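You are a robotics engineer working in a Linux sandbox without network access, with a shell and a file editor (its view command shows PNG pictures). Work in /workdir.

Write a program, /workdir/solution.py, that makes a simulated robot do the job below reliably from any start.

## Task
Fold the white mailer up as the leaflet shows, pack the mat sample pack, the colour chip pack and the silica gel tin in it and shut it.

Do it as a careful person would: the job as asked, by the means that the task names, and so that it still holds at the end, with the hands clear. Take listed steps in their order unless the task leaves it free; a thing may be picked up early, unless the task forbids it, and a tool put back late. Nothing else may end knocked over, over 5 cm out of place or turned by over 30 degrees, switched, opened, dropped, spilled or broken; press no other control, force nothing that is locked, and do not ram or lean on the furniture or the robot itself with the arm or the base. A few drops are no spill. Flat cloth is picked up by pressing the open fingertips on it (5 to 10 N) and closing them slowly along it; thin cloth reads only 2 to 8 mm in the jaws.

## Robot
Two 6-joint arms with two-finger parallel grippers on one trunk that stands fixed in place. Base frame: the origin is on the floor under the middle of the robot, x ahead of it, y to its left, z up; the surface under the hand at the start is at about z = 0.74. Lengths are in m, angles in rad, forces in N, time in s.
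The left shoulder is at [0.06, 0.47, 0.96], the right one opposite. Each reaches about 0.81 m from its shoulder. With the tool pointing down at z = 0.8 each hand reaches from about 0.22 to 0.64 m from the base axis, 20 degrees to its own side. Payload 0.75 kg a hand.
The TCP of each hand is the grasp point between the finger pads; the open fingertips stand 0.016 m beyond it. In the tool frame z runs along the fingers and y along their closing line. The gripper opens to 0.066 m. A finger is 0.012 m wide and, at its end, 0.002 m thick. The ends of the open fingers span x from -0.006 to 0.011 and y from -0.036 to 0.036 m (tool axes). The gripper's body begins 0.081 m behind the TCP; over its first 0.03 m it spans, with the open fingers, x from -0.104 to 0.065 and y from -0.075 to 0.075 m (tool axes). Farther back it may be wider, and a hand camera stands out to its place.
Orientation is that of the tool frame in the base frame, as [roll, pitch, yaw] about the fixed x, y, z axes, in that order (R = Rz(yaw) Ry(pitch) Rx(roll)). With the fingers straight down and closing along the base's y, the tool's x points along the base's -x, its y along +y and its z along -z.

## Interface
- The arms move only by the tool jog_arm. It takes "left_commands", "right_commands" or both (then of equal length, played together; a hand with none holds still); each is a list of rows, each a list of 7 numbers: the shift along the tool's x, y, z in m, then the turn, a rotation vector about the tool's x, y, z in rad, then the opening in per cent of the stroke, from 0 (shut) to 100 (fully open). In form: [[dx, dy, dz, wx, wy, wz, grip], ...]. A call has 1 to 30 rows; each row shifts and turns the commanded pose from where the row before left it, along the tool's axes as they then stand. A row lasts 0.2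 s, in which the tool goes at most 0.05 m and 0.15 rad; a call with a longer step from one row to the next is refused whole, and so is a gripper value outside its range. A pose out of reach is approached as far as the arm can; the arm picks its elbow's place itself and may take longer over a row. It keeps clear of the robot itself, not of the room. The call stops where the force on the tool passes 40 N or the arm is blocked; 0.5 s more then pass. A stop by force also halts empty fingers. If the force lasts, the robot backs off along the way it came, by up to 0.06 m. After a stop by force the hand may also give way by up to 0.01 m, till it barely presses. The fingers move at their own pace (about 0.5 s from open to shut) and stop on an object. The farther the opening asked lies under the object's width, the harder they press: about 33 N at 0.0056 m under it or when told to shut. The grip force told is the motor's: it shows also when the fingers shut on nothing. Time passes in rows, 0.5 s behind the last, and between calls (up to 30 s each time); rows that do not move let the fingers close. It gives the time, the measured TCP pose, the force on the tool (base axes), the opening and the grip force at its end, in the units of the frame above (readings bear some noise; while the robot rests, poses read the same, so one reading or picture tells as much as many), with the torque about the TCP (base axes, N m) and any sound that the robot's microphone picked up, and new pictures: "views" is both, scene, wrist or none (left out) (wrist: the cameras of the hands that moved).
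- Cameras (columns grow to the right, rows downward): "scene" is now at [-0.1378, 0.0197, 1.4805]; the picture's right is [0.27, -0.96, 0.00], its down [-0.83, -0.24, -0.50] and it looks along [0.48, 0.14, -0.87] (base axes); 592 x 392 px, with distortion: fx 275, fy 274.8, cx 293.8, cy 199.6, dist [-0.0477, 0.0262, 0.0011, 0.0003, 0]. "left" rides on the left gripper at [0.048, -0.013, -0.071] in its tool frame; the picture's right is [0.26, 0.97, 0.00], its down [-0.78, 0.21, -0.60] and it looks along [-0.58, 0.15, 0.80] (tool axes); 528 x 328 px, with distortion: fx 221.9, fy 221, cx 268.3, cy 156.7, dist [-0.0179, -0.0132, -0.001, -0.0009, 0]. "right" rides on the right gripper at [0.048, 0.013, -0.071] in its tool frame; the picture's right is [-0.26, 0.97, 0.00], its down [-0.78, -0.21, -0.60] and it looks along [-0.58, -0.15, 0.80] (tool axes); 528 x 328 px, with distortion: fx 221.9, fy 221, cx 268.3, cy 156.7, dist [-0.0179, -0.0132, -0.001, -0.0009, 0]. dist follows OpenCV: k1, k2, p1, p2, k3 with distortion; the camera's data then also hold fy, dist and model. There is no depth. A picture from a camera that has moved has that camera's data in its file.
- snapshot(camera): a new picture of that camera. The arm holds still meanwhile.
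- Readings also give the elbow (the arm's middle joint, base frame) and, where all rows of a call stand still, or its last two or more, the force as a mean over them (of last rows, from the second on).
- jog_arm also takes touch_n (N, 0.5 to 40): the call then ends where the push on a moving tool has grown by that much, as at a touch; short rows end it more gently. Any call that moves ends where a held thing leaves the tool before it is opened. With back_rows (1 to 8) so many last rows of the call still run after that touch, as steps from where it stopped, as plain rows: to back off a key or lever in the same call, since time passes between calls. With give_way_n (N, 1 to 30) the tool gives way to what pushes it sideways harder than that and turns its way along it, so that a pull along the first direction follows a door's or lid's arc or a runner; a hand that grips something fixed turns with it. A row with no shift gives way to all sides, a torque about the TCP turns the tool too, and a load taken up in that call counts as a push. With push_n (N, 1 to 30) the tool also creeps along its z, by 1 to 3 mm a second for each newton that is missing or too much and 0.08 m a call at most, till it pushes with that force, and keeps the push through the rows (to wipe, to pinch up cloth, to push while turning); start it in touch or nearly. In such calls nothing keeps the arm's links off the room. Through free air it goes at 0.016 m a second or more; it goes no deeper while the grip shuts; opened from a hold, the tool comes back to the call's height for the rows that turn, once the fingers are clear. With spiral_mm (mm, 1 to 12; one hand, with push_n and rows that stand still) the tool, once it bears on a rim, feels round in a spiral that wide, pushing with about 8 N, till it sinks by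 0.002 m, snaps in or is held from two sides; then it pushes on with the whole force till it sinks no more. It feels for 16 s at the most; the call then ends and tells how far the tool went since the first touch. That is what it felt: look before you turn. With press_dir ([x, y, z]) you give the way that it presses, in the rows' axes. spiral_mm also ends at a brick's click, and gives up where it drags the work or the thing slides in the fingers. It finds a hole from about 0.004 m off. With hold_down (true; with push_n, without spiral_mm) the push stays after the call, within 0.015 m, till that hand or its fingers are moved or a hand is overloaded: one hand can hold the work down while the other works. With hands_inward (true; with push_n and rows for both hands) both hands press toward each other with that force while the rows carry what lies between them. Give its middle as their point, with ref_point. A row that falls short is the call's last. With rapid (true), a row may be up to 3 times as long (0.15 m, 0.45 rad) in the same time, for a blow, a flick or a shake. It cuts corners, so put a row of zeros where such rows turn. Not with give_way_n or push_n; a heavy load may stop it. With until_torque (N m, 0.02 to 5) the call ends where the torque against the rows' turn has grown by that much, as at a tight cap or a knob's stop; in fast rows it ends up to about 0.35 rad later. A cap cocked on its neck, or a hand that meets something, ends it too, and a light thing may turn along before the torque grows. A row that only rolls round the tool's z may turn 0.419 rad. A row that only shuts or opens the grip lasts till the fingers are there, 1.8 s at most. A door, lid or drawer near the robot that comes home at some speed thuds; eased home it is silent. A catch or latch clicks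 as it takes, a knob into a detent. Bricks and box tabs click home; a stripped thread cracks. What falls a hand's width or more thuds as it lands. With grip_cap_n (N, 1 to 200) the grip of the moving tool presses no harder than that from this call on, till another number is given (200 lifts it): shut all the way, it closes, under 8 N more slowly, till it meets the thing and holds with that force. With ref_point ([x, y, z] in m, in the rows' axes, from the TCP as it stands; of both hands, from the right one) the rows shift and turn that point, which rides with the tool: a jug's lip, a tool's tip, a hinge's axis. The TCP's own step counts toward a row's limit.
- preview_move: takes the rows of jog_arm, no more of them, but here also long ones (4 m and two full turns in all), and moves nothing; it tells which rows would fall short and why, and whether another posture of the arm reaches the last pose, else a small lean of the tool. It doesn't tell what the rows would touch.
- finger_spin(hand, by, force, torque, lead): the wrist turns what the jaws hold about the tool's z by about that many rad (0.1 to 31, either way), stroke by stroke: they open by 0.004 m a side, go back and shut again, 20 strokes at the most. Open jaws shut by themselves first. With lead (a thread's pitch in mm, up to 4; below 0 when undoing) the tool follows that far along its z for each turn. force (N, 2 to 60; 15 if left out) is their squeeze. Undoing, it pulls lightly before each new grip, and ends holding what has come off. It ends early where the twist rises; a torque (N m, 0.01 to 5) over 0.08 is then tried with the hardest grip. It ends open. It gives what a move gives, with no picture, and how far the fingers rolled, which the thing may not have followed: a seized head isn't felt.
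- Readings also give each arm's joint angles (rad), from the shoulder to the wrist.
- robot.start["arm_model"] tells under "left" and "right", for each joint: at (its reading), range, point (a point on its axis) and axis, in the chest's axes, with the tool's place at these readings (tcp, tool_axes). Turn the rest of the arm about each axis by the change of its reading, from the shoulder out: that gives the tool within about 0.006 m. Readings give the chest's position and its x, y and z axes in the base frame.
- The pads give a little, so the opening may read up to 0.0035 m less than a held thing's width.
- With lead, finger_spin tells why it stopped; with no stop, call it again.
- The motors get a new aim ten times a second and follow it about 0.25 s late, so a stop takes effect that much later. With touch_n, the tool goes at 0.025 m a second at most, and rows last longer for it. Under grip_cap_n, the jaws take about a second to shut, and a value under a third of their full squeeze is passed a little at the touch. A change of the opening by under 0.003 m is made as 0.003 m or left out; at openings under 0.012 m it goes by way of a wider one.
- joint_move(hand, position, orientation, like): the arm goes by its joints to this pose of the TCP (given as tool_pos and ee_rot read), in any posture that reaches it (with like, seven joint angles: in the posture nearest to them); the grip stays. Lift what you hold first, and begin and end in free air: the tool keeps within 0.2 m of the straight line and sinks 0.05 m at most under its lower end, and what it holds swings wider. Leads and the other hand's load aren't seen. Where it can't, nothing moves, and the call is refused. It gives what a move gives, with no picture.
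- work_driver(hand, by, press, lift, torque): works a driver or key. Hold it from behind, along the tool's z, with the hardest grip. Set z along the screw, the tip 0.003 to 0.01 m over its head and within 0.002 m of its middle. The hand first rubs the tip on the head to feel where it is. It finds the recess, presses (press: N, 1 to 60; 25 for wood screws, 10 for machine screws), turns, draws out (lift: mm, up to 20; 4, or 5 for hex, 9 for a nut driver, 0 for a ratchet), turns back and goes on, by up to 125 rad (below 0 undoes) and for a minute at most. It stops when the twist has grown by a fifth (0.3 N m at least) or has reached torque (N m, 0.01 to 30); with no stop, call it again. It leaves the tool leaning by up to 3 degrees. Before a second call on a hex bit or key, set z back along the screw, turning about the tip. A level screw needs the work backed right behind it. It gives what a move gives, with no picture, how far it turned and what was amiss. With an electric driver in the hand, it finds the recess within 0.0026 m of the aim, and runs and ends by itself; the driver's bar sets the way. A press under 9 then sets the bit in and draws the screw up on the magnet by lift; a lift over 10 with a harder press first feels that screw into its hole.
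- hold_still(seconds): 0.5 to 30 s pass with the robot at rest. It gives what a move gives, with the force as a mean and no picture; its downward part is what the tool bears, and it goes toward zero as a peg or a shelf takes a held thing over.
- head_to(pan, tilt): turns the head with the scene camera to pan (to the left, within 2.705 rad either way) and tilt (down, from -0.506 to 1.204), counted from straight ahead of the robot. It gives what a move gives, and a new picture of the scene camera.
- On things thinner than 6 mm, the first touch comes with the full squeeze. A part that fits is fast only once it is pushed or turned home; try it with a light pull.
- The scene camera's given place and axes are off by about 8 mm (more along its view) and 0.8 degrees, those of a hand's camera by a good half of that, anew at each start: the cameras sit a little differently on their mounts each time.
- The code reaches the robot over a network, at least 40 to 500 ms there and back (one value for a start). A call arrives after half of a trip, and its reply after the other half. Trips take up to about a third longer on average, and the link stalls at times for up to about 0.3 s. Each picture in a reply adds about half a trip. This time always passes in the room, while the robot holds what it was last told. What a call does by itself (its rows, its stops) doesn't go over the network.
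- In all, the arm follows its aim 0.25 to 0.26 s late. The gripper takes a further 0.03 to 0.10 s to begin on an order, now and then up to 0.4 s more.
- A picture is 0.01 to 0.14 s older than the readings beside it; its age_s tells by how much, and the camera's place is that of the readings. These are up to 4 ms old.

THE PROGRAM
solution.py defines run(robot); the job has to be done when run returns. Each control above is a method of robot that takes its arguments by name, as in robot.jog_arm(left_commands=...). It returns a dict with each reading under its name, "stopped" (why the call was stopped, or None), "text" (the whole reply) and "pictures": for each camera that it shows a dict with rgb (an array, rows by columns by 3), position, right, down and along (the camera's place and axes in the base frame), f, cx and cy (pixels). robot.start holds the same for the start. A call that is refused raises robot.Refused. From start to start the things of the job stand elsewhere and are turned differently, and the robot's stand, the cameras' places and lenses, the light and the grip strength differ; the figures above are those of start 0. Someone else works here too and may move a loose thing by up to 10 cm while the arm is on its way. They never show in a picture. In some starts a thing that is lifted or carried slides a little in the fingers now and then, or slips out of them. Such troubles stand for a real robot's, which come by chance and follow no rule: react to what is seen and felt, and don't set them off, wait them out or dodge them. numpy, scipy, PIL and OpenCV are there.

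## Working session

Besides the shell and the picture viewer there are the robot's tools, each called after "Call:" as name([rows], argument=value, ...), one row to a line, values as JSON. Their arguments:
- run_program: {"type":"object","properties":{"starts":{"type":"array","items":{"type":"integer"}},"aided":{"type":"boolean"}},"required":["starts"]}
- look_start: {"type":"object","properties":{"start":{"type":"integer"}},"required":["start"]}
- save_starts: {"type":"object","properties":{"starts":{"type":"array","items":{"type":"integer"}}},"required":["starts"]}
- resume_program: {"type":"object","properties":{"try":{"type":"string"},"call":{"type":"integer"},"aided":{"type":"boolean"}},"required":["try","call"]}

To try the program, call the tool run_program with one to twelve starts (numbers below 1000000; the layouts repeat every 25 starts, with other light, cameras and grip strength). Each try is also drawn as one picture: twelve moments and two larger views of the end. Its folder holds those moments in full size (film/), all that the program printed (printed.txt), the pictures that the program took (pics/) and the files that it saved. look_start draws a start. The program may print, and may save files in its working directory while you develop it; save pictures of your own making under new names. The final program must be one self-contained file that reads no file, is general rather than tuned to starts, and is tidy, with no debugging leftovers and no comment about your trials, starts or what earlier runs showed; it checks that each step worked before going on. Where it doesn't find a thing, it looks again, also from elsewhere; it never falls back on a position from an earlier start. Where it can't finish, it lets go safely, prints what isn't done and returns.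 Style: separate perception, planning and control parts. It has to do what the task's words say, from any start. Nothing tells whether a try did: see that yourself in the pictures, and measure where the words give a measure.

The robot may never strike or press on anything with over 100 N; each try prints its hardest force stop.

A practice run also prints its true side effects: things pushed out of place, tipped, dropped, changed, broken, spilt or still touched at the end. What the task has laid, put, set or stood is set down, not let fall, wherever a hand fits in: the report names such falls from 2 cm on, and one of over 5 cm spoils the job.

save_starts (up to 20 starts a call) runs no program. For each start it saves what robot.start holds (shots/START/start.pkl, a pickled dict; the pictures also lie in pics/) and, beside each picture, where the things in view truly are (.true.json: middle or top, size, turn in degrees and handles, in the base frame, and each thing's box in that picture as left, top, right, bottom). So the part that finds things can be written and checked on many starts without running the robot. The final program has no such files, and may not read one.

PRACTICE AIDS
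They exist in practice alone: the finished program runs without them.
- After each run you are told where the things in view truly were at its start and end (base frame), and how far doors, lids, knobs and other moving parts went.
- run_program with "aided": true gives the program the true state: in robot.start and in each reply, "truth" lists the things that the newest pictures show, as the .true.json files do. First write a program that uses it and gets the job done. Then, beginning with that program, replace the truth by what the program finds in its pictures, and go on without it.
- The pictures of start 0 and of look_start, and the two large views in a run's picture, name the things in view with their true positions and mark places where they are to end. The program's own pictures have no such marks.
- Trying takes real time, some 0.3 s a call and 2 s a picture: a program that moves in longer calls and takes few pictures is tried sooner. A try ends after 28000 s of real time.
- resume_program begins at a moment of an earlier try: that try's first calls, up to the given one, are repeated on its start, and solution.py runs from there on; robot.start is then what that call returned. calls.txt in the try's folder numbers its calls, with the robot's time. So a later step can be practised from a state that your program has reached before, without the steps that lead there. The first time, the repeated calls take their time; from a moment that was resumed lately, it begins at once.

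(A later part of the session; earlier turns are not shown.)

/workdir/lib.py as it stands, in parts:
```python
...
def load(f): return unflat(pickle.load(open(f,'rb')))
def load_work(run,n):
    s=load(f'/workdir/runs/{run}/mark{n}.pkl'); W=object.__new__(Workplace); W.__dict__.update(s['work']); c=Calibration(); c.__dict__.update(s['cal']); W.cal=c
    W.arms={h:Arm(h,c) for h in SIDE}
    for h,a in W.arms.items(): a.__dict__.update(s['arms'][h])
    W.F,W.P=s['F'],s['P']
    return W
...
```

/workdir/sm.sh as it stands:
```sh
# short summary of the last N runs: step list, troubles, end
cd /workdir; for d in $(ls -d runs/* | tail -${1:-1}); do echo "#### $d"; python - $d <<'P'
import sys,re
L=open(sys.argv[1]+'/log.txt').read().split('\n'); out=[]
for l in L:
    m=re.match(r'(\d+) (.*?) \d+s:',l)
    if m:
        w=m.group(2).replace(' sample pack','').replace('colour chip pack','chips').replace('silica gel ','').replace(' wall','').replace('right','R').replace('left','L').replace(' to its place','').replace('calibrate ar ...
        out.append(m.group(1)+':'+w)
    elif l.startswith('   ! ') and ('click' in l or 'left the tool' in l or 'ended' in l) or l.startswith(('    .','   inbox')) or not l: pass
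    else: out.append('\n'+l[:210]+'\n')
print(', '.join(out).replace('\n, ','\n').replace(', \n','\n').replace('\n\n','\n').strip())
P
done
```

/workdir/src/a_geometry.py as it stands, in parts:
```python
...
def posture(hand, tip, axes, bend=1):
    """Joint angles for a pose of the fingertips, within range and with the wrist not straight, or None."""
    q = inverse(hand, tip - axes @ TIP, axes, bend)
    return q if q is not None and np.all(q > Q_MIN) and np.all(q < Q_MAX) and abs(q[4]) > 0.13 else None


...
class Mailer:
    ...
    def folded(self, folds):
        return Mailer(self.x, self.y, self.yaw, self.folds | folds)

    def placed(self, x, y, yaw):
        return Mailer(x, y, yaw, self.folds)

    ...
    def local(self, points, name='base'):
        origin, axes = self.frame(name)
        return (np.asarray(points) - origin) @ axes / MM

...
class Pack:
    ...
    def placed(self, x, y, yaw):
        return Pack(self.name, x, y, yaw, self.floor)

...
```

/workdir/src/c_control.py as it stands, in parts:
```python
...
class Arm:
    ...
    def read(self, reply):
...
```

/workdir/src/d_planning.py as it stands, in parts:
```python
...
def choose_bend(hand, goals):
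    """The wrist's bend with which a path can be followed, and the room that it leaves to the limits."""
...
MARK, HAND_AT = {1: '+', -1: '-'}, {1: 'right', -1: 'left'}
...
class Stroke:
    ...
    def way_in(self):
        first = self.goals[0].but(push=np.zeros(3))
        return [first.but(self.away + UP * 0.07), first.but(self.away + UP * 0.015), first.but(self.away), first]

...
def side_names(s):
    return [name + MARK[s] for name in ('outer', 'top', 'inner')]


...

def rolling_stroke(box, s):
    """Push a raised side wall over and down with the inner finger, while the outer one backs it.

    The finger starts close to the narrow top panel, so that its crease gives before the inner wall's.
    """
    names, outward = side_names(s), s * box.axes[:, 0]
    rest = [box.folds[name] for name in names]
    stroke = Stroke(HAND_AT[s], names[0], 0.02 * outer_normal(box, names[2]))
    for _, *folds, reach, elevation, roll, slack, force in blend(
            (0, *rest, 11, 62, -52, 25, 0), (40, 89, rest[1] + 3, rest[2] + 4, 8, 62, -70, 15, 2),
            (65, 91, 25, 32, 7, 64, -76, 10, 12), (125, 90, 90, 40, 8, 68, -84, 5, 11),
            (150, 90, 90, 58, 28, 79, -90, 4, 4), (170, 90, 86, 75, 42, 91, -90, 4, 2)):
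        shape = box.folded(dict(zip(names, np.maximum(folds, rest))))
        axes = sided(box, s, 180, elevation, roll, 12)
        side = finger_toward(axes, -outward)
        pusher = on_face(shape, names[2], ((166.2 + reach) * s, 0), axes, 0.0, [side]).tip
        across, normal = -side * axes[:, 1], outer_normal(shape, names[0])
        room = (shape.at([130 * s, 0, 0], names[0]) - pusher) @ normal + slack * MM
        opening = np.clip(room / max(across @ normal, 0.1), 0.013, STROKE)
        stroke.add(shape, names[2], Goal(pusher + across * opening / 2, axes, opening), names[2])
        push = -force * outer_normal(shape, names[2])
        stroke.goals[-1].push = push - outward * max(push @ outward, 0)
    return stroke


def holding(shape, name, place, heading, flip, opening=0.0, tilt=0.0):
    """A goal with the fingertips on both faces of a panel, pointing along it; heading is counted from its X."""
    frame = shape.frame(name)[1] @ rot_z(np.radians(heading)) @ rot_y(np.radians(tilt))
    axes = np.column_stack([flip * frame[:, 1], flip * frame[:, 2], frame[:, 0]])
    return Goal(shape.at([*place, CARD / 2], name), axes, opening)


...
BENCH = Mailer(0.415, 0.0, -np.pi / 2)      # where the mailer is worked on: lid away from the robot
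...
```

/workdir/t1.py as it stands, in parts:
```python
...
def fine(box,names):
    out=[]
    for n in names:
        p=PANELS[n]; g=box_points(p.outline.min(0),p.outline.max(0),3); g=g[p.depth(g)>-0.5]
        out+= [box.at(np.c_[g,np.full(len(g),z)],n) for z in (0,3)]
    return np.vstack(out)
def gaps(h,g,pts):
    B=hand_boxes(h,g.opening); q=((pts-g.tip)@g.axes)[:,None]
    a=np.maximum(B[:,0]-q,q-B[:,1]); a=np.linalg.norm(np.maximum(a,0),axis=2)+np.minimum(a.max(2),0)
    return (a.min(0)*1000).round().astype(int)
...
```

```bash
cd /workdir; cat src/c_control.py; sh sm.sh 9 | head -120
```

```text
# ======================================================================================
# Control
# ======================================================================================

GIVE = np.array([11, 2.6, 2.5, 12, 4, 30]) * 1e-3         # rad by which a joint yields to 1 N m
STICK = np.array([2.2, 3.2, 2.2, 2.4, 2.8, 2.2]) * 1e-3   # rad by which friction holds it back
GRIND = np.array([0, 1.25, 1.1, 0, 0, 0]) * 1e-3          # and how that grows per N m of load


def weight_torques(hand, q):
    _, tool, axes, points = linkage(hand, q)
    base, elbow, wrist = points[0], points[2], points[3]
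    masses = np.array([0.79, 0.32, 0.41, 0.115, 0.65])
    centres = np.array([base + 0.72 * (elbow - base), elbow + 0.35 * (wrist - elbow),
                        elbow + 0.85 * (wrist - elbow), wrist + 0.047 * tool[:, 2],
                        wrist + 0.1 * tool[:, 2] - 0.015 * tool[:, 0]])
    moments = np.cross(centres[None] - points[:, None], -9.81 * UP) * masses[None, :, None]
    return np.sum(np.einsum('jmk,jk->jm', moments, axes) * np.triu(np.ones((6, 5)), -1), 1)


class Goal:
    """Where the fingertips are to be, how far apart (None: as they are), and how they push."""

    def __init__(self, tip, axes, opening=None, push=(0.0, 0.0, 0.0)):
        self.tip, self.axes = np.array(tip, float), axes
        self.opening, self.push = opening, np.array(push, float)

    def but(self, shift=(0.0, 0.0, 0.0), **changes):
        values = dict(tip=self.tip + shift, axes=self.axes, opening=self.opening, push=self.push)
        return Goal(**(values | changes))


class Arm:
    """One arm's state, and the commands that make up for its sag, friction and offsets."""

    def __init__(self, hand, calibration):
        self.hand, self.calibration = hand, calibration
        self.goal = self.command = self.aim = None
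        self.drag, self.effort, self.trim, self.bend = np.zeros(6), np.zeros(6), np.zeros(6), 1

    def read(self, reply):
        self.tcp = np.array(reply[self.hand + '_tool_pos'], float)
        self.tool = Rotation.from_euler('xyz', reply[self.hand + '_ee_rot']).as_matrix()
        self.opening, self.force = reply[self.hand + '_opening'], np.array(reply[self.hand + '_contact_force'])
        self.torque = np.array(reply[self.hand + '_torque'])
        coarse = np.delete(reply[self.hand + '_joint angles'], 2)
        fine = inverse(self.hand, self.tcp, self.tool, np.copysign(1, coarse[4]))
        self.q = fine if fine is not None and np.abs(fine - coarse).max() < 0.012 else coarse

    @property
    def joints(self):
        return self.q + self.calibration.offsets[self.hand]

    @property
    def pose(self):
        """The fingertips' measured place and the tool's axes."""
        tcp, axes = forward(self.hand, self.joints)
        return tcp + axes @ TIP, axes

    def start_over(self):
        """After a stop the commanded pose is the measured one."""
        self.command, self.aim = (self.tcp, self.tool), self.joints
        self.goal = Goal(*self.pose, self.goal.opening)

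    def seat(self, picture):
        """The camera's given pose in the tool frame."""
        place, axes = given_pose(picture)
        return self.tool.T @ (place - self.tcp), self.tool.T @ axes

    def solve(self, goal):
        q = posture(self.hand, goal.tip, goal.axes, self.bend)
        if q is None:
            raise Trouble(f'the {self.hand} hand does not reach {np.round(goal.tip, 3)}')
        return q

    def order(self, q, push):
        """The joint command that brings the arm from its last aim to rest at q, pushing so."""
        tcp, tool, axes, points = linkage(self.hand, q)
        effort = np.cross(axes, tcp + tool @ TIP - points) @ push
        load = weight_torques(self.hand, q) - effort
        self.drag = np.clip(self.drag + (q - self.aim + GIVE * (effort - self.effort)) / 0.002, -1, 1)
        self.aim, self.effort = q, effort
        return (q - self.calibration.offsets[self.hand] + self.trim - GIVE * load
                + self.drag * (STICK + GRIND * np.abs(load)))

    def row_to(self, goal):
        """The jog row to a near goal. What exceeds a row's limits is left to the next one."""
        place, axes = forward(self.hand, self.order(self.solve(goal), goal.push))
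        shift, twist = self.command[1].T @ (place - self.command[0]), turn_of(self.command[1].T @ axes)
        share = min(1.0, 0.049 / (np.linalg.norm(shift) + 1e-9), 0.148 / (np.linalg.norm(twist) + 1e-9))
        shift, twist = shift * share, twist * share
        self.command = self.command[0] + self.command[1] @ shift, self.command[1] @ turn(twist)
        self.goal = goal
        return [*map(float, shift), *map(float, twist), float(np.clip(100 * goal.opening / STROKE, 0, 100))]


def between(start, end, share):
    return Goal(start.tip + share * (end.tip - start.tip),
                start.axes @ turn(share * turn_of(start.axes.T @ end.axes)),
                end.opening, start.push + share * (end.push - start.push))


class Refusal(Trouble):
    """The robot did not take a call, and nothing has moved."""


class Slip(Trouble):
    """What the jaws were closed on has given way or left them."""


class Hands:
    """Moves the two arms in true coordinates and takes the pictures."""

    def __init__(self, robot):
        self.robot, self.calibration = robot, Calibration()
        self.arms = {hand: Arm(hand, self.calibration) for hand in SIDE}
        self.clicks = 0
        self.take(robot.start)

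    def take(self, reply):
        if 'left_tool_pos' in reply:
            for arm in self.arms.values():
                arm.read(reply)
        self.clicks += reply.get('text', '').count('click')
        return reply

    def call(self, control, **arguments):
        try:
            return self.take(getattr(self.robot, control)(**arguments))
        except self.robot.Refused as refusal:
            raise Refusal(f'{control} was refused: {refusal}') from None

    def jump(self, hand, goal, bend):
        """Go through free air by the joints. This also makes the commanded pose known."""
        arm = self.arms[hand]
        arm.aim, arm.trim, arm.bend = arm.joints, np.zeros(6), bend
        q = arm.order(arm.solve(goal), goal.push)
        place, axes = forward(hand, q)
        reply = self.call('joint_move', hand=hand, position=place.tolist(), like=np.insert(q, 2, 0.0).tolist(),
                          orientation=Rotation.from_matrix(axes).as_euler('xyz').tolist())
        arm.command, arm.goal = (place, axes), goal.but(opening=arm.goal.opening if arm.goal else STROKE)
        self.check(reply, [hand])

    def check(self, reply, moved):
        if reply['stopped'] or 'approached as far' in reply['text']:
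            for hand in SIDE:
                if hand in moved or hand + ' hand' in (reply['stopped'] or ''):
                    self.arms[hand].start_over()
            kind = Slip if 'left the tool' in (reply['stopped'] or '') else Trouble
            raise kind(f'a move ended early: {reply["stopped"] or "out of reach"}')

    def move(self, paths, pace=0.025, **options):
        """Follow lists of goals on straight lines, both hands in step; pace is in metres a row."""
        last = {hand: self.arms[hand].goal for hand in paths}
        steps = {hand: [] for hand in paths}
        for index in range(max(map(len, paths.values()))):
            ends = {hand: path[min(index, len(path) - 1)] for hand, path in paths.items()}
            ends = {hand: end.but(opening=last[hand].opening) if end.opening is None else end
                    for hand, end in ends.items()}
            length = max(max(np.linalg.norm(end.tip - last[hand].tip) / pace,
                             np.linalg.norm(turn_of(last[hand].axes.T @ end.axes)) / min(0.11, 8 * pace),
                             np.linalg.norm(end.push - last[hand].push) / 4) for hand, end in ends.items())
            for hand, end in ends.items():
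                steps[hand] += [between(last[hand], end, share) for share in spaced(0, 1, 1 / max(length, 1))]
            last = ends
        for hand, goals in steps.items():
            postures = [self.arms[hand].aim] + [self.arms[hand].solve(goal) for goal in goals]
            if np.abs(np.diff(postures, axis=0)).max() > 0.9:
                raise Trouble(f'the {hand} wrist would have to turn over')
        rows = {hand: [self.arms[hand].row_to(goal) for goal in goals] for hand, goals in steps.items()}
        for first in range(0, len(next(iter(rows.values()))), 30):
            reply = self.call('jog_arm', **{hand + '_commands': rows[hand][first:first + 30] for hand in rows},
                              **options)
            self.check(reply, rows)

    def go(self, hand, *goals, **options):
        self.move({hand: list(goals)}, **options)

    def creep(self, hand, *goals, pace=0.008):
        """Go to near goals one by one, so that the arm and the card come to rest at each."""
        for goal in goals:
            self.go(hand, goal, pace=pace)

    def work(self, hand, *goals, **options):
        """Go to goals, also if the card gives way between the jaws."""
        for goal in goals:
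            for _ in range(3):
                try:
                    self.go(hand, goal, goal, goal, **options)
                    break
                except Slip:
                    pass

    def settle(self, hand, within=1.0 * MM):
        """In free air, trim the joints' commands until the fingertips rest at their goal."""
        arm = self.arms[hand]
        for _ in range(3):
            if np.linalg.norm(arm.pose[0] - arm.goal.tip) < within:
                break
            arm.trim = arm.trim + 0.8 * np.clip(arm.aim - arm.joints, -0.015, 0.015)
            self.go(hand, arm.goal)

    def wait(self, seconds):
        self.call('hold_still', seconds=seconds)

    def picture(self, camera):
        return self.call('snapshot', camera=camera)['pictures'][camera]

    def look(self, hand):
        arm, picture = self.arms[hand], self.picture(hand)
        return self.calibration.view(hand, picture, arm.q, arm.seat(picture))

    def look_from_head(self, pan, tilt):
        return View(self.call('head_to', pan=pan, tilt=tilt)['pictures']['scene'])
#### runs/101_start0
0:cal, 20:set aside chips, 35:set aside mat, 53:set aside tin, 71:slide mailer, 84:slide mailer, 95:cal at bench, 121:start L, 148:start L, 176:start R, 205:start front, 234:prop back, 275:raise front, 310:raise front, 350:raise back, 389:raise back, 435:turn L ears in, 516:turn R ears in, 597:squares, 635:raise L side, 673:squares
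   TROUBLE 706 the left hand does not reach all the way roll_side:2208 reach:2091 travel:1610 l e[0 -1 0] F[1 2 1] o66.0 g0.0 r e[0 0 0] F[0 1 18] o65.8 g0.0 [411,7,-93,t0] B=86 BE+=86 BE-=82 F=86 FE+=84 FE-=82
700:lock L side, 710:find mailer again
   TROUBLE 724 the left hand does not reach all the way roll_side:2208 reach:2091 travel:1610 l e[0 0 0] F[1 2 0] o66.0 g0.1 r e[0 0 0] F[-2 2 17] o65.6 g0.1 [411,7,-93,t0] B=86 BE+=86 BE-=82 F=86 FE+=84 FE-=82
718:lock L side, 728:find mailer again
   TROUBLE 742 the left hand does not reach all the way roll_side:2208 reach:2091 travel:1610 l e[0 -1 0] F[0 2 0] o66.0 g0.0 r e[0 0 0] F[1 1 15] o66.0 g0.1 [411,7,-93,t0] B=86 BE+=86 BE-=82 F=86 FE+=84 FE-=82
736:lock L side, 746:find mailer again
   TROUBLE 760 the left hand does not reach all the way roll_side:2208 reach:2091 travel:1610 l e[0 -1 0] F[0 2 0] o66.0 g0.1 r e[0 0 0] F[0 0 17] o65.8 g0.0 [411,7,-93,t0] B=86 BE+=86 BE-=82 F=86 FE+=84 FE-=82
754:lock L side, 764:find mailer again
   TROUBLE 778 the left hand does not reach all the way roll_side:2208 reach:2091 travel:1610 l e[0 -1 0] F[0 1 0] o66.0 g0.0 r e[0 0 0] F[2 -1 15] o66.0 g0.1 [411,7,-93,t0] B=86 BE+=86 BE-=82 F=86 FE+=84 FE-=8
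772:lock L side, 782:find mailer again
stop before lock the left side wall 790
calls 790 time 739 cpu 112
#### runs/101_start10
0:cal, 19:set aside mat, 33:set aside tin, 51:slide mailer, 64:cal at bench
   MOVED 110 white  [360.  -4. 742. -89.   0.] -> [367.   4. 742. -90.   0.]
90:start L, 119:start L, 149:start L, 178:start R, 205:start R, 231:start front, 259:prop back, 299:start front, 329:prop back, 369:start front, 398:prop back, 438:start front, 466:prop back, 506:start front, 533:prop back
stop before prop the back wall 573
calls 573 time 586 cpu 88
#### runs/101_start11
0:cal, 18:set aside mat, 35:set aside tin, 51:set aside chips, 66:slide mailer, 79:cal at bench, 105:slide mailer, 124:start L, 151:start L, 180:start L, 210:start L, 238:start R, 265:start front, 293:prop back, 333:slide mailer, 351:raise front, 387:raise front, 426:raise back, 469:raise back, 515:turn L ears in, 596:turn R ears in, 676:squares, 714:raise L side, 751:squares, 790:lock L side, 853:bend lid back, 883:raise R side
   MOVED 961 white  [417.  -1. 742. -90.   0.] -> [425.  -1. 741. -90.   0.]
920:lock R side, 972:lock R side, 1034:pack mat, 1056:pack chips, 1080:pack tin, 1106:set lid upR
   MOVED 1146 white  [425.  -1. 741. -90.   0.] -> [423.  -9. 741. -91.   0.]
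1133:turn wings in, 1161:bend tuck flap, 1189:shut lid, 1238:press lid home
END None
final [421,-10,-91,t0] B=91 F=89 lid=91 tuck=88 w+=89 w-=89 [425.  -9. 751.  88.   0.] [425. -10. 767. -91.   0.] [426.  -7. 783. -91.   0.]
calls 1256 time 1330 cpu 157
#### runs/101_start14
0:cal, 20:set aside chips
   MOVED 51 mat sa [ 541. -278.  748. -102.    0.] -> [ 499. -299.  748.  -75.    0.]
   TROUBLE 51 a move ended early: stopped in row 8 (right hand): the held thing left the tool; the commanded pose is now the measured  set_aside:1916 carry:1883 l e[0 -1 -1] F[0 1 1] o66.0 g0.0 r e[0 0 0] F[0 -
37:set aside mat, 55:find mailer again, 57:find mat, 61:set aside mat, 75:set aside tin, 93:slide mailer, 104:cal at bench
   MOVED 149 white  [411.   8. 742. -92.   0.] -> [420.   3. 742. -91.   0.]
130:start L, 158:start R, 188:start front, 215:prop back, 256:raise front, 291:raise front, 331:raise front, 367:raise back, 411:raise back
   MOVED 483 white  [420.   3. 742. -91.   0.] -> [428.  -1. 741. -94.   0.]
   MOVED 488 white  [428.  -1. 741. -94.   0.] -> [436.  -6. 742. -99.   0.]
457:turn L ears in, 542:slide mailer, 563:turn L ears in, 641:turn R ears in, 722:squares, 757:raise L side, 797:lock L side, 860:bend lid back, 887:raise R side
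   MOVED 929 white  [419.   0. 741. -93.   0.] -> [421.  -8. 741. -92.   0.]
925:lock R side, 990:pack mat, 1016:pack chips, 1038:pack tin
   MOVED 1077 white  [421.  -8. 741. -92.   0.] -> [425. -16. 742. -92.   0.]
1064:set lid upR, 1093:slide mailer, 1116:turn wings in, 1146:bend tuck flap
   TROUBLE 1204 a move ended early: stopped in row 2 (right hand): the held thing left the tool; the commanded pose is now the measured  shut_lid:2329 creep:2577 creep:1038 l e[0 0 0] F[-1 -1 0] o66.0 g0.0 r e[
1175:shut lid, 1212:find mailer again
   MOVED 1222 white  [422.  -3. 741. -92.   0.] -> [430.  -9. 741. -93.   0.]
   MOVED 1223 white  [430.  -9. 741. -93.   0.] -> [444. -18. 741. -96.   0.]
   MOVED 1223 mat sa [424.  -9. 751. -92.   0.] -> [445. -23. 751. -96.   0.]
   MOVED 1234 white  [444. -18. 741. -96.   0.] -> [453. -57. 741. -89.   0.]
   MOVED 1234 mat sa [445. -23. 751. -96.   0.] -> [452. -55. 751. -90.   0.]
   MOVED 1235 white  [453. -57. 741. -89.   0.] -> [461. -62. 741. -89.   0.]
   MOVED 1235 mat sa [452. -55. 751. -90.   0.] -> [460. -59. 751. -90.   0.]
   ! 1236 stopped in row 5 (left hand): the force on the tool passed its limit at 40 N (the readings are from after the stop); the commanded pose is now the measured one
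   TROUBLE 1236 a move ended early: stopped in row 5 (left hand): the force on the tool passed its limit at 40 N (the readings are from  prop_back:2114 hold:1646 l e[0 0 0] F[3 1 0] o0.0 g0.2 r e[4 0 1] F[1 -2 
1219:prop back
   MOVED 1250 mat sa [460. -59. 751. -90.   0.] -> [ 431.  -70.  751. -105.    0.]
   TROUBLE 1266 the mailer cannot be made out survey:1756 l e[1 0 1] F[-1 -1 0] o66.0 gNone r e[1 -1 -1] F[-2 1 0] o65.5 gNone [429,-73,-105,t0] B=89 F=89 lid=34 tuck=60 w+=86 w-=87
1244:find mailer again
stop before find the mailer again 1270
calls 1270 time 1204 cpu 145
#### runs/101_start15
0:cal, 18:set aside mat, 35:slide mailer, 48:cal at bench, 74:start L, 102:start L
   MOVED 153 white  [410.   6. 742. -91.   0.] -> [414.  -2. 742. -91.   0.]
132:start L, 161:start R, 191:start front, 219:prop back, 259:raise front, 295:raise front, 332:raise back, 371:raise back, 417:turn L ears in, 497:turn R ears in, 576:squares, 616:raise L side, 653:squares
   TROUBLE 697 the left hand does not reach all the way roll_side:2208 reach:2091 travel:1610 l e[0 0 0] F[1 2 0] o65.8 g0.0 r e[0 0 0] F[0 1 16] o65.5 g0.1 [415,2,-89,t0] B=88 BE+=84 BE-=84 F=86 FE+=84 FE-=83 
691:lock L side, 701:find mailer again
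   TROUBLE 715 the left hand does not reach all the way roll_side:2208 reach:2091 travel:1610 l e[1 -1 0] F[0 2 0] o65.8 g0.0 r e[0 0 0] F[-1 0 14] o66.0 g0.0 [415,3,-89,t0] B=88 BE+=84 BE-=84 F=86 FE+=84 FE-=8
709:lock L side, 719:find mailer again
   TROUBLE 733 the left hand does not reach all the way roll_side:2208 reach:2091 travel:1610 l e[1 0 0] F[0 1 1] o65.8 g0.0 r e[0 0 0] F[-1 2 16] o66.0 g0.2 [416,3,-89,t0] B=88 BE+=84 BE-=84 F=86 FE+=84 FE-=83
727:lock L side, 737:find mailer again
   TROUBLE 751 the left hand does not reach all the way roll_side:2208 reach:2091 travel:1610 l e[0 0 -1] F[0 2 0] o65.8 g0.1 r e[0 0 -1] F[1 -1 16] o66.0 g0.1 [416,3,-89,t0] B=88 BE+=84 BE-=84 F=86 FE+=84 FE-=
745:lock L side, 755:find mailer again
   TROUBLE 769 the left hand does not reach all the way roll_side:2208 reach:2091 travel:1610 l e[0 0 -1] F[1 1 0] o65.8 g0.0 r e[0 0 0] F[0 0 16] o65.9 g0.0 [416,3,-89,t0] B=88 BE+=84 BE-=84 F=86 FE+=84 FE-=83
763:lock L side, 773:find mailer again
stop before lock the left side wall 781
calls 781 time 745 cpu 97
#### runs/101_start17
0:cal, 20:set aside mat, 37:slide mailer, 50:cal at bench, 76:slide mailer, 96:start L, 122:start R, 152:start front, 182:slide mailer, 202:slide mailer, 219:prop back, 262:slide mailer, 280:raise front
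   MOVED 335 white  [422.  -2. 741. -90.   0.] -> [431.  -1. 742. -85.   0.]
316:raise front, 353:raise front
   TROUBLE 395 the right hand does not reach all the way raise_back:2144 reach:2091 travel:1610 l e[0 0 -1] F[3 1 24] o0.0 g24.0 r e[0 -1 0] F[-1 2 0] o65.9 g0.1 [433,0,-84,t0] B=39 F=88 FE+=-13 FE-=-13 i+=17 i
389:raise back, 399:find mailer again, 408:slide mailer
   MOVED 449 white  [431.  -1. 742. -85.   0.] -> [423.  -2. 745. -89.   2.]
429:raise back, 471:raise back, 517:turn L ears in, 602:turn R ears in, 687:squares, 726:raise L side, 763:squares, 797:lock L side, 859:bend lid back
   MOVED 894 white  [423.  -2. 745. -89.   2.] -> [424. -10. 741. -91.   0.]
889:raise R side, 927:lock R side, 990:pack mat, 1014:pack chips, 1042:pack tin, 1069:set lid upR
   MOVED 1111 white  [424. -10. 741. -91.   0.] -> [432. -11. 741. -91.   0.]
1097:turn wings in, 1124:bend tuck flap, 1155:shut lid
   MOVED 1233 white  [432. -11. 741. -91.   0.] -> [441. -14. 741. -85.   0.]
   MOVED 1235 mat sa [436. -15. 751. -87.   0.] -> [446. -17. 751. -82.   0.]
1206:shut lid
   MOVED 1260 mat sa [446. -17. 751. -82.   0.] -> [456. -10. 751. -81.   0.]
   MOVED 1263 mat sa [456. -10. 751. -81.   0.] -> [446. -12. 751. -89.   0.]
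   MOVED 1267 mat sa [446. -12. 751. -89.   0.] -> [443.  -4. 751. -90.   0.]
1255:slide mailer
   MOVED 1284 mat sa [443.  -4. 751. -90.   0.] -> [452. -11. 751. -92.   0.]
   MOVED 1292 mat sa [452. -11. 751. -92.   0.] -> [429. -11. 751. -77.   0.]
1277:slide mailer
   MOVED 1308 mat sa [429. -11. 751. -77.   0.] -> [437.  -4. 751. -75.   0.]
   MOVED 1316 mat sa [437.  -4. 751. -75.   0.] -> [424.   4. 751. -92.   0.]
1301:slide mailer, 1325:press lid home, 1338:press lid home
END None
final [426,9,-94,t0] B=91 F=89 lid=92 tuck=88 w+=88 w-=88 [425.   4. 751. -92.   0.] [428. -15. 767.  89.   0.] [430. -11. 783. -91.   0.]
calls 1353 time 1384 cpu 169
#### runs/101_start18
0:cal, 22:set aside tin
   TROUBLE 41 the mat sample pack is not where it was set_aside:1915 pick_up:1859 look_at_pack:1794 l e[0 -1 -1] F[1 2 1] o66.1 gNone r e[1 0 1] F[2 -6 1] o66.1 gNone [352,3,-94,t0] 
37:set aside mat, 45:find mailer again, 47:find mat, 50:set aside mat, 70:slide mailer, 83:cal at bench, 109:start L, 155:start L, 200:start L, 236:start L, 281:start L, 315:start L, 360:start L
   MOVED 427 white  [386.   2. 742. -92.   0.] -> [389.  10. 742. -89.   0.]
405:start L
END start the left inner wall
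final [387,10,-89,t0]  [ 436. -369.  748.  178.    0.] [281. 351. 748. 123.   0.] [ 496.  374.  748. -174.    0.]
calls 454 time 438 cpu 69
#### runs/101_start19
0:cal, 20:set aside mat, 36:slide mailer, 49:cal at bench, 75:start L, 102:start R, 130:start front, 159:prop back, 199:slide mailer
   MOVED 237 white  [411.   4. 741. -90.   0.] -> [424.   0. 744. -89.   2.]
   ! 237 stopped in row 1 (left hand): the force on the tool passed its limit at 40 N (the readings are from after the stop); the commanded pose is now the measured one
   TROUBLE 237 a move ended early: stopped in row 1 (left hand): the force on the tool passed its limit at 40 N (the readings are from  raise_front:2132 overbend:2099 creep:2577 creep:1038 l e[0 0 0] F[0 0 4] o
220:raise front, 245:find mailer again, 252:slide mailer, 270:raise front
   ! 333 stopped in row 1 (left hand): the force on the tool passed its limit at 40 N (the readings are from after the stop); the commanded pose is now the measured one
```

```bash
cd /workdir; sed -n '/^def posture/,/^def [a-z]/p;/^Q_M/p' src/a_geometry.py; cat > t6.py <<'E'
from lib import *
np.set_printoptions(precision=2,suppress=True,linewidth=200)
for r,n in (('101_start0',700),('101_start15',691),('101_start11',790)):
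    W=load_work(r,n); b=W.box; print(r,b.x,b.y,np.degrees(b.yaw),[round(b.folds[k]) for k in side_names(-1)])
    st=rolling_stroke(b,-1); G=st.way_in()+st.goals
    print(choose_bend('left',G))
    for g in G[:8]+G[-1:]:
        print(b.local(g.tip).round(), posture('left',g.tip,g.axes,1), posture('left',g.tip,g.axes,-1))
E
python t6.py
```

```text
Q_MIN = np.array([-3.0, -1.78, 0.1, -2.95, -1.75, -2.95])
Q_MAX = np.array([3.0, 1.18, 3.05, 2.95, 2.12, 2.95])
def posture(hand, tip, axes, bend=1):
    """Joint angles for a pose of the fingertips, within range and with the wrist not straight, or None."""
    q = inverse(hand, tip - axes @ TIP, axes, bend)
    return q if q is not None and np.all(q > Q_MIN) and np.all(q < Q_MAX) and abs(q[4]) > 0.13 else None


def pointing(azimuth, elevation, roll=0.0):
101_start0 0.4092869174891045 0.008699885434912498 -93.12106542125902 [48, 2, 18]
(1, -1.0)
[-193.   -4.  112.] [ 0.48  0.25  2.03  0.7   0.57 -2.65] [ 0.48  0.25  2.03 -2.44 -0.57  0.49]
[-193.   -4.   57.] [ 0.48  0.39  2.06  0.91  0.46 -2.89] [ 0.48  0.39  2.06 -2.23 -0.46  0.25]
[-193.   -4.   42.] None [ 0.48  0.43  2.07 -2.15 -0.43  0.17]
[-174.   -4.   50.] [ 0.53  0.43  2.03  0.92  0.43 -2.86] [ 0.53  0.43  2.03 -2.22 -0.43  0.28]
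[-174.   -4.   50.] [ 0.53  0.43  2.03  0.92  0.43 -2.86] [ 0.53  0.43  2.03 -2.22 -0.43  0.28]
[-161.   -4.   59.] [ 0.56  0.42  2.    0.85  0.44 -2.81] [ 0.56  0.42  2.   -2.29 -0.44  0.33]
[-148.   -5.   65.] [ 0.59  0.41  1.98  0.81  0.44 -2.78] [ 0.59  0.41  1.98 -2.33 -0.44  0.36]
[-137.   -5.   68.] [ 0.62  0.42  1.95  0.77  0.45 -2.77] [ 0.62  0.42  1.95 -2.37 -0.45  0.37]
[-90.  -0.  25.] [ 0.88  0.7   1.5  -0.23  0.83 -2.17] [ 0.88  0.7   1.5   2.92 -0.83  0.98]
101_start15 0.41331008706635625 0.004567775287271419 -89.3653281115264 [49, 2, 13]
(1, -1.0)
[-194.   -4.  109.] [ 0.52  0.23  2.08  0.7   0.51 -2.57] [ 0.52  0.23  2.08 -2.44 -0.51  0.58]
[-194.   -4.   54.] [ 0.52  0.37  2.11  0.96  0.39 -2.86] [ 0.52  0.37  2.11 -2.18 -0.39  0.29]
[-194.   -4.   39.] None [ 0.52  0.42  2.11 -2.09 -0.37  0.19]
[-176.   -4.   48.] [ 0.56  0.41  2.07  0.96  0.37 -2.81] [ 0.56  0.41  2.07 -2.18 -0.37  0.33]
[-176.   -4.   48.] [ 0.56  0.41  2.07  0.96  0.37 -2.81] [ 0.56  0.41  2.07 -2.18 -0.37  0.33]
[-162.   -4.   59.] [ 0.59  0.4   2.03  0.86  0.38 -2.74] [ 0.59  0.4   2.03 -2.28 -0.38  0.41]
[-149.   -4.   65.] [ 0.62  0.4   2.    0.79  0.39 -2.69] [ 0.62  0.4   2.   -2.35 -0.39  0.45]
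[-136.   -5.   69.] [ 0.65  0.41  1.97  0.74  0.39 -2.67] [ 0.65  0.41  1.97 -2.4  -0.39  0.47]
[-90.  -0.  25.] [ 0.9   0.71  1.47 -0.23  0.85 -2.09] [ 0.9   0.71  1.47  2.91 -0.85  1.05]
101_start11 0.41988014254628436 -3.190836650323009e-05 -90.02864307639925 [48, 2, 15]
(1, np.float64(0.02268300560778469))
[-195.   -4.  109.] [ 0.51  0.26  2.04  0.69  0.53 -2.57] [ 0.51  0.26  2.04 -2.45 -0.53  0.57]
[-195.   -4.   54.] [ 0.51  0.4   2.07  0.93  0.41 -2.84] [ 0.51  0.4   2.07 -2.21 -0.41  0.31]
[-195.   -4.   39.] [ 0.51  0.44  2.07  1.01  0.39 -2.93] [ 0.51  0.44  2.07 -2.13 -0.39  0.21]
[-177.   -4.   47.] [ 0.55  0.43  2.03  0.92  0.39 -2.79] [ 0.55  0.43  2.03 -2.22 -0.39  0.35]
[-177.   -4.   47.] [ 0.55  0.43  2.03  0.92  0.39 -2.79] [ 0.55  0.43  2.03 -2.22 -0.39  0.35]
[-163.   -4.   58.] [ 0.59  0.42  1.99  0.83  0.4  -2.72] [ 0.59  0.42  1.99 -2.31 -0.4   0.42]
[-149.   -5.   65.] [ 0.62  0.42  1.96  0.77  0.41 -2.68] [ 0.62  0.42  1.96 -2.37 -0.41  0.46]
[-137.   -5.   68.] [ 0.64  0.43  1.93  0.72  0.41 -2.66] [ 0.64  0.43  1.93 -2.42 -0.41  0.48]
[-90.  -0.  25.] [ 0.89  0.74  1.43 -0.23  0.87 -2.11] [ 0.89  0.74  1.43  2.91 -0.87  1.03]
```

```bash
cd /workdir; cat hand.py t1.py | cut -c1-220; python - <<'E'
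import pickle
s=pickle.load(open('shots/'+sorted(__import__('os').listdir('shots'))[0]+'/start.pkl','rb'))
print([j['range'] for j in s['arm_model']['left']['joints']] if 'joints' in s['arm_model']['left'] else s['arm_model']['left'])
E
```

```text
# rough hand model for dry checks (tool frame, mm from TCP)
def _hand_boxes(h,opening):
    return {'cam':((24,-13*SIDE[h]-14,-102),(65,-13*SIDE[h]+14,-72)),'rail':((-30,-76,-104),(24,76,-76)),'motor':((-42,-18,-132),(10,18,-96)),'d405':((-112,-24,-135),(-42,24,-83)),'wrist':((-32,-32,-220),(32,32,-132))}
def _boxpts(lo,hi,st=8):
    g=np.stack(np.meshgrid(*[np.linspace(a,b,max(2,int((b-a)/st)+1)) for a,b in zip(lo,hi)],indexing='ij'),-1).reshape(-1,3)
    return g[np.any((g==lo)|(g==hi),1)]/1000
def hand_points(h,opening):
    P={k:_boxpts(*b) for k,b in _hand_boxes(h,opening).items()}
    F=[]
    for s in(1,-1):
        for L in np.arange(0.01,97,4):
            c=finger_corners(opening,s,L)[4:]; c[:,0]=np.clip(c[:,0],-.029,.025); c[:,1]=np.clip(c[:,1],-opening/2-.027,opening/2+.027)
            u,v=np.meshgrid(*[np.linspace(0,1,2+int(L/12))]*2); u=u.reshape(-1,1);v=v.reshape(-1,1); F.append((c[0]*(1-v)+c[1]*v)*(1-u)+(c[2]*(1-v)+c[3]*v)*u)
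    P['fing']=np.vstack(F); return P
def placed_points(h,g): return {k:g.tip+(v-TIP)@g.axes.T for k,v in hand_points(h,g.opening).items()}
def hand_gap(gl,gr):
    from scipy.spatial import cKDTree
    if np.linalg.norm(gl.tip-gr.tip)>0.42: return (999,'')
    A=placed_points('left',gl);B=placed_points('right',gr); T=cKDTree(np.vstack(list(B.values())))
    return min((round(T.query(v)[0].min()*1000),k) for k,v in A.items())
def _panel_pts(name):
    o=PANELS[name].outline; g=np.stack(np.meshgrid(np.arange(o[:,0].min(),o[:,0].max(),5),np.arange(o[:,1].min(),o[:,1].max(),5)),-1).reshape(-1,2)
    s=unit(np.roll(o,-1,0)-o); n=np.c_[-s[:,1],s[:,0]]; g=g[np.all(g@n.T>=np.sum(o*n,1),1)]
    p=np.vstack([g,rim_points(name,2.0)[0]]); return np.c_[p,np.full(len(p),1.5)]
PPTS={n:_panel_pts(n) for n in PANELS}
def clearance(h,g,shape,extra={}):
    """{(part,panel):mm}; 'tip' is the last 20 mm of a finger"""
    out={}; o=g.opening*500
    clouds={n:shape.at(p,n) for n,p in PPTS.items()}|extra
    for n,P in clouds.items():
        if np.min(np.linalg.norm(P-g.tip,axis=1))>0.26: continue
        p=((P-g.tip)@g.axes+TIP)*1000
        for k,(lo,hi) in _hand_boxes(h,g.opening).items():
            d=np.maximum(np.array(lo)-p,p-np.array(hi)); out[k,n]=np.min(np.linalg.norm(np.maximum(d,0),axis=1)+np.minimum(d.max(1),0))-1.5
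        b=15.5-p[:,2]; y=np.abs(p[:,1])-o
        d=np.stack([-b,b-97,(np.maximum(-1.8-.42*b,-29)-p[:,0])*.95,(p[:,0]-np.minimum(9.2+.25*b,25))*.98,.085*b-y,(y-np.minimum(2.4+.43*b,27))*.92],1)
        d=np.linalg.norm(np.maximum(d,0),axis=1)+np.minimum(d.max(1),0)-1.5
        out['tip',n]=np.min(np.where(b<20,d,99)); out['fing',n]=np.min(np.where(b>=20,d,99))
    for k,v in placed_points(h,g).items():
        if k!='fing':
            out[k,'table']=(v[:,2].min()-.74)*1000
        out[k,'deck']=np.min(np.maximum(v[:,0]-0.215,v[:,2]-0.835))*1000
    return out
def report(h,goals,shapes,other=None,limit=6,tag='',extra={}):
    worst={}
    for i,(g,s) in enumerate(zip(goals,shapes)):
        c=clearance(h,g,s,extra)
        if other is not None: d,k=hand_gap(*((g,other) if h=='left' else (other,g))); c['hand',k]=d-8
        for k,d in c.items():
            if d<(limit if k[0] not in('tip',) else -1.5) and d<worst.get(k,(99,))[0]: worst[k]=(round(d,1),i)
    print(tag,'bend %d room %.2f'%choose_bend(h,goals),'n',len(goals),' '.join(f'{k[0]}/{k[1]}:{d}@{i}' for k,(d,i) in sorted(worst.items(),key=lambda t:t[1])))
    return worst
from lib import *
def fine(box,names):
    out=[]
    for n in names:
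        p=PANELS[n]; g=box_points(p.outline.min(0),p.outline.max(0),3); g=g[p.depth(g)>-0.5]
        out+= [box.at(np.c_[g,np.full(len(g),z)],n) for z in (0,3)]
    return np.vstack(out)
def gaps(h,g,pts):
    B=hand_boxes(h,g.opening); q=((pts-g.tip)@g.axes)[:,None]
    a=np.maximum(B[:,0]-q,q-B[:,1]); a=np.linalg.norm(np.maximum(a,0),axis=2)+np.minimum(a.max(2),0)
    return (a.min(0)*1000).round().astype(int)
if __name__=='__main__':
  for s in (1,-1):
    m=MARK[s]; box=BENCH.folded({'front':87,'back':88,'lid':4,'wing+':7,'wing-':1,'outer'+m:50,'inner'+m:18})
    pts=fine(box,['lid','wing+','wing-','tuck','back'])
    for nm,st in (('roll',rolling_stroke(box,s)),('raise',raising_stroke(box.folded({'outer'+m:0}),s))):
        print(s,nm)
        for g in (st.way_in()+st.goals[:12]+st.goals[12::3] if nm=='roll' else st.goals[::3]): print('  ',box.local(g.tip).round(),gaps(st.hand,g,pts)[2:],end=';')
        print()
{'at': [0.58643, 0.19827, 0.0, 1.56382, 0.00279, 1.39522, 0.58294], 'range': [[-3.05433, 3.05433], [-1.81514, 1.22173], [0.0, 0.0], [0.03491, 3.10669], [-3.05433, 3.05433], [-1.8326, 2.19911], [-3.05433, 3.05433]], 'point': [[0.06, 0.47, -0.048], [0.06, 0.47, 0.0], [0.06, 0.47, 0.0], [0.1578, 0.405, 0.2824], [0.3214, 0.2963, 0.2444], [0.4032, 0.242, 0.2253], [0.4016, 0.2427, 0.1206]], 'axis': [[0.0, 0.0, -1.0], [0.5534, 0.8329, 0.0], [0.0, 0.0, 0.0], [0.5534, 0.8329, 0.0], [-0.8177, 0.5433, 0.1902], [0.553, 0.8332, -0.0027], [0.0146, -0.0064, 0.9999]], 'slides': [False, False, False, False, False, False, False], 'tcp': [0.4003, 0.2433, 0.0256], 'tool_axes': [[-0.9999, 0.0023, 0.0138], [0.0024, 1.0, 0.0064], [-0.0138, 0.0064, -0.9999]]}
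```

```bash
cd /workdir; cat > t6.py <<'E'
from lib import *
import re
src=open('src/d_planning.py').read()
f=src[src.index('def rolling_stroke'):src.index('def holding')]
def variant(e,r):
    exec(f.replace('(0, *rest, 11, 62, -52, 25, 0)',f'(0, *rest, 11, {e}, {r}, 25, 0)'),globals())
from t1 import fine,gaps
for e,r in ((62,-52),(62,-60),(62,-68),(66,-58),(58,-58)):
  variant(e,r)
  for s,base in ((-1,{'lid':4,'wing+':7,'wing-':1}),(1,{'lid':-36,'wing+':7,'wing-':1})):
    m=MARK[s]; box=BENCH.folded({'front':87,'back':88,'outer'+m:48,'inner'+m:16}|base)
    pts=fine(box,['lid','wing+','wing-','tuck','back']); own=fine(box,['inner'+m,'top'+m])
    st=rolling_stroke(box,s); G=st.way_in()+st.goals
    rooms=[round(choose_bend(st.hand,(lambda t:t.way_in()+t.goals)(rolling_stroke(box.placed(x,y,np.radians(a)),s)))[1],2) for x,y,a in ((.415,0,-90),(.40,0.01,-94),(.40,-.01,-86),(.43,0,-90),(.375,0,-90),(.375,.02,-95),(.375,-.02,-85))]
    print(e,r,s,np.min([gaps(st.hand,g,pts) for g in G[:10]],0),np.min([gaps(st.hand,g,own) for g in G[:5]],0),rooms)
E
python t6.py | sed 's/np.float64//g'; sed -n '/^def hand_boxes/,/^def [a-z]/p' src/a_geometry.py
```

```text
62 -52 -1 [36 27 36 45 67 96] [ 5 -9 39 61 44 94] [-1.0, -1.0, -1.0, (0.04), -1.0, -1.0, -1.0]
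62 -52 1 [ 43  49  79  72 108 131] [ 5 -9 39 61 44 94] [-1.0, -1.0, -1.0, (0.04), -1.0, -1.0, -1.0]
62 -60 -1 [37 27 37 44 67 96] [ 4 -9 39 58 44 94] [-1.0, -1.0, -1.0, -1.0, -1.0, -1.0, -1.0]
62 -60 1 [ 44  50  81  71 109 131] [ 4 -9 39 58 44 94] [-1.0, -1.0, -1.0, -1.0, -1.0, -1.0, -1.0]
62 -68 -1 [37 29 37 43 67 96] [ 4 -9 38 55 44 93] [-1.0, -1.0, -1.0, -1.0, -1.0, -1.0, -1.0]
62 -68 1 [ 44  51  86  70 109 132] [ 4 -9 38 55 44 93] [-1.0, -1.0, -1.0, -1.0, -1.0, -1.0, -1.0]
66 -58 -1 [36 27 36 43 67 96] [ 7 -9 37 58 42 92] [(0.15), (0.02), (0.26), (0.18), (0.06), -1.0, (0.2)]
66 -58 1 [ 44  49  78  71 109 132] [ 7 -9 37 58 42 92] [(0.15), (0.26), (0.02), (0.18), (0.06), (0.2), -1.0]
58 -58 -1 [36 27 37 44 67 96] [  0 -10  40  59  46  95] [-1.0, -1.0, -1.0, -1.0, -1.0, -1.0, -1.0]
58 -58 1 [ 44  50  83  71 108 131] [  0 -10  40  59  46  95] [-1.0, -1.0, -1.0, -1.0, -1.0, -1.0, -1.0]
def hand_boxes(hand, opening):
    """Lowest and highest corners of boxes round a hand, in its tool's axes and from its fingertips."""
    half, eye = opening / 2 / MM, -13 * SIDE[hand]
    return np.array([[(-14, -half - 14, -12), (16, half + 14, 16)], [(-29, -half - 27, -81), (25, half + 27, -12)],
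                     [(-30, -76, -104), (24, 76, -76)], [(24, eye - 14, -102), (65, eye + 14, -72)],
                     [(-112, -24, -135), (10, 24, -83)], [(-32, -32, -220), (32, 32, -132)]]) * MM - TIP


def box_points(low, high, step):
```

```bash
cd /workdir; sed -i 's/for e,r in ((62,-52).*/for e,r in ((68,-52),(68,-44),(72,-52),(66,-40)):/; s/  for s,base in .*/  for s,base in ((-1,{"lid":4,"wing+":7,"wing-":1}),):/' t6.py; python t6.py | sed 's/np.float64//g'
```

```text
68 -52 -1 [36 27 35 44 67 96] [ 9 -8 36 60 40 91] [(0.28), (0.13), (0.26), (0.28), (0.28), (0.05), (0.2)]
68 -44 -1 [36 26 35 45 67 96] [12 -6 36 63 40 91] [(0.28), (0.13), (0.26), (0.28), (0.27), (0.05), (0.2)]
72 -52 -1 [36 27 34 44 67 96] [12 -7 33 59 36 87] [(0.28), (0.13), (0.29), (0.28), (0.28), (0.05), (0.24)]
66 -40 -1 [36 25 35 46 67 96] [ 8 -8 37 62 42 92] [(0.28), (0.13), (0.26), (0.28), (0.28), (0.05), (0.19)]
```

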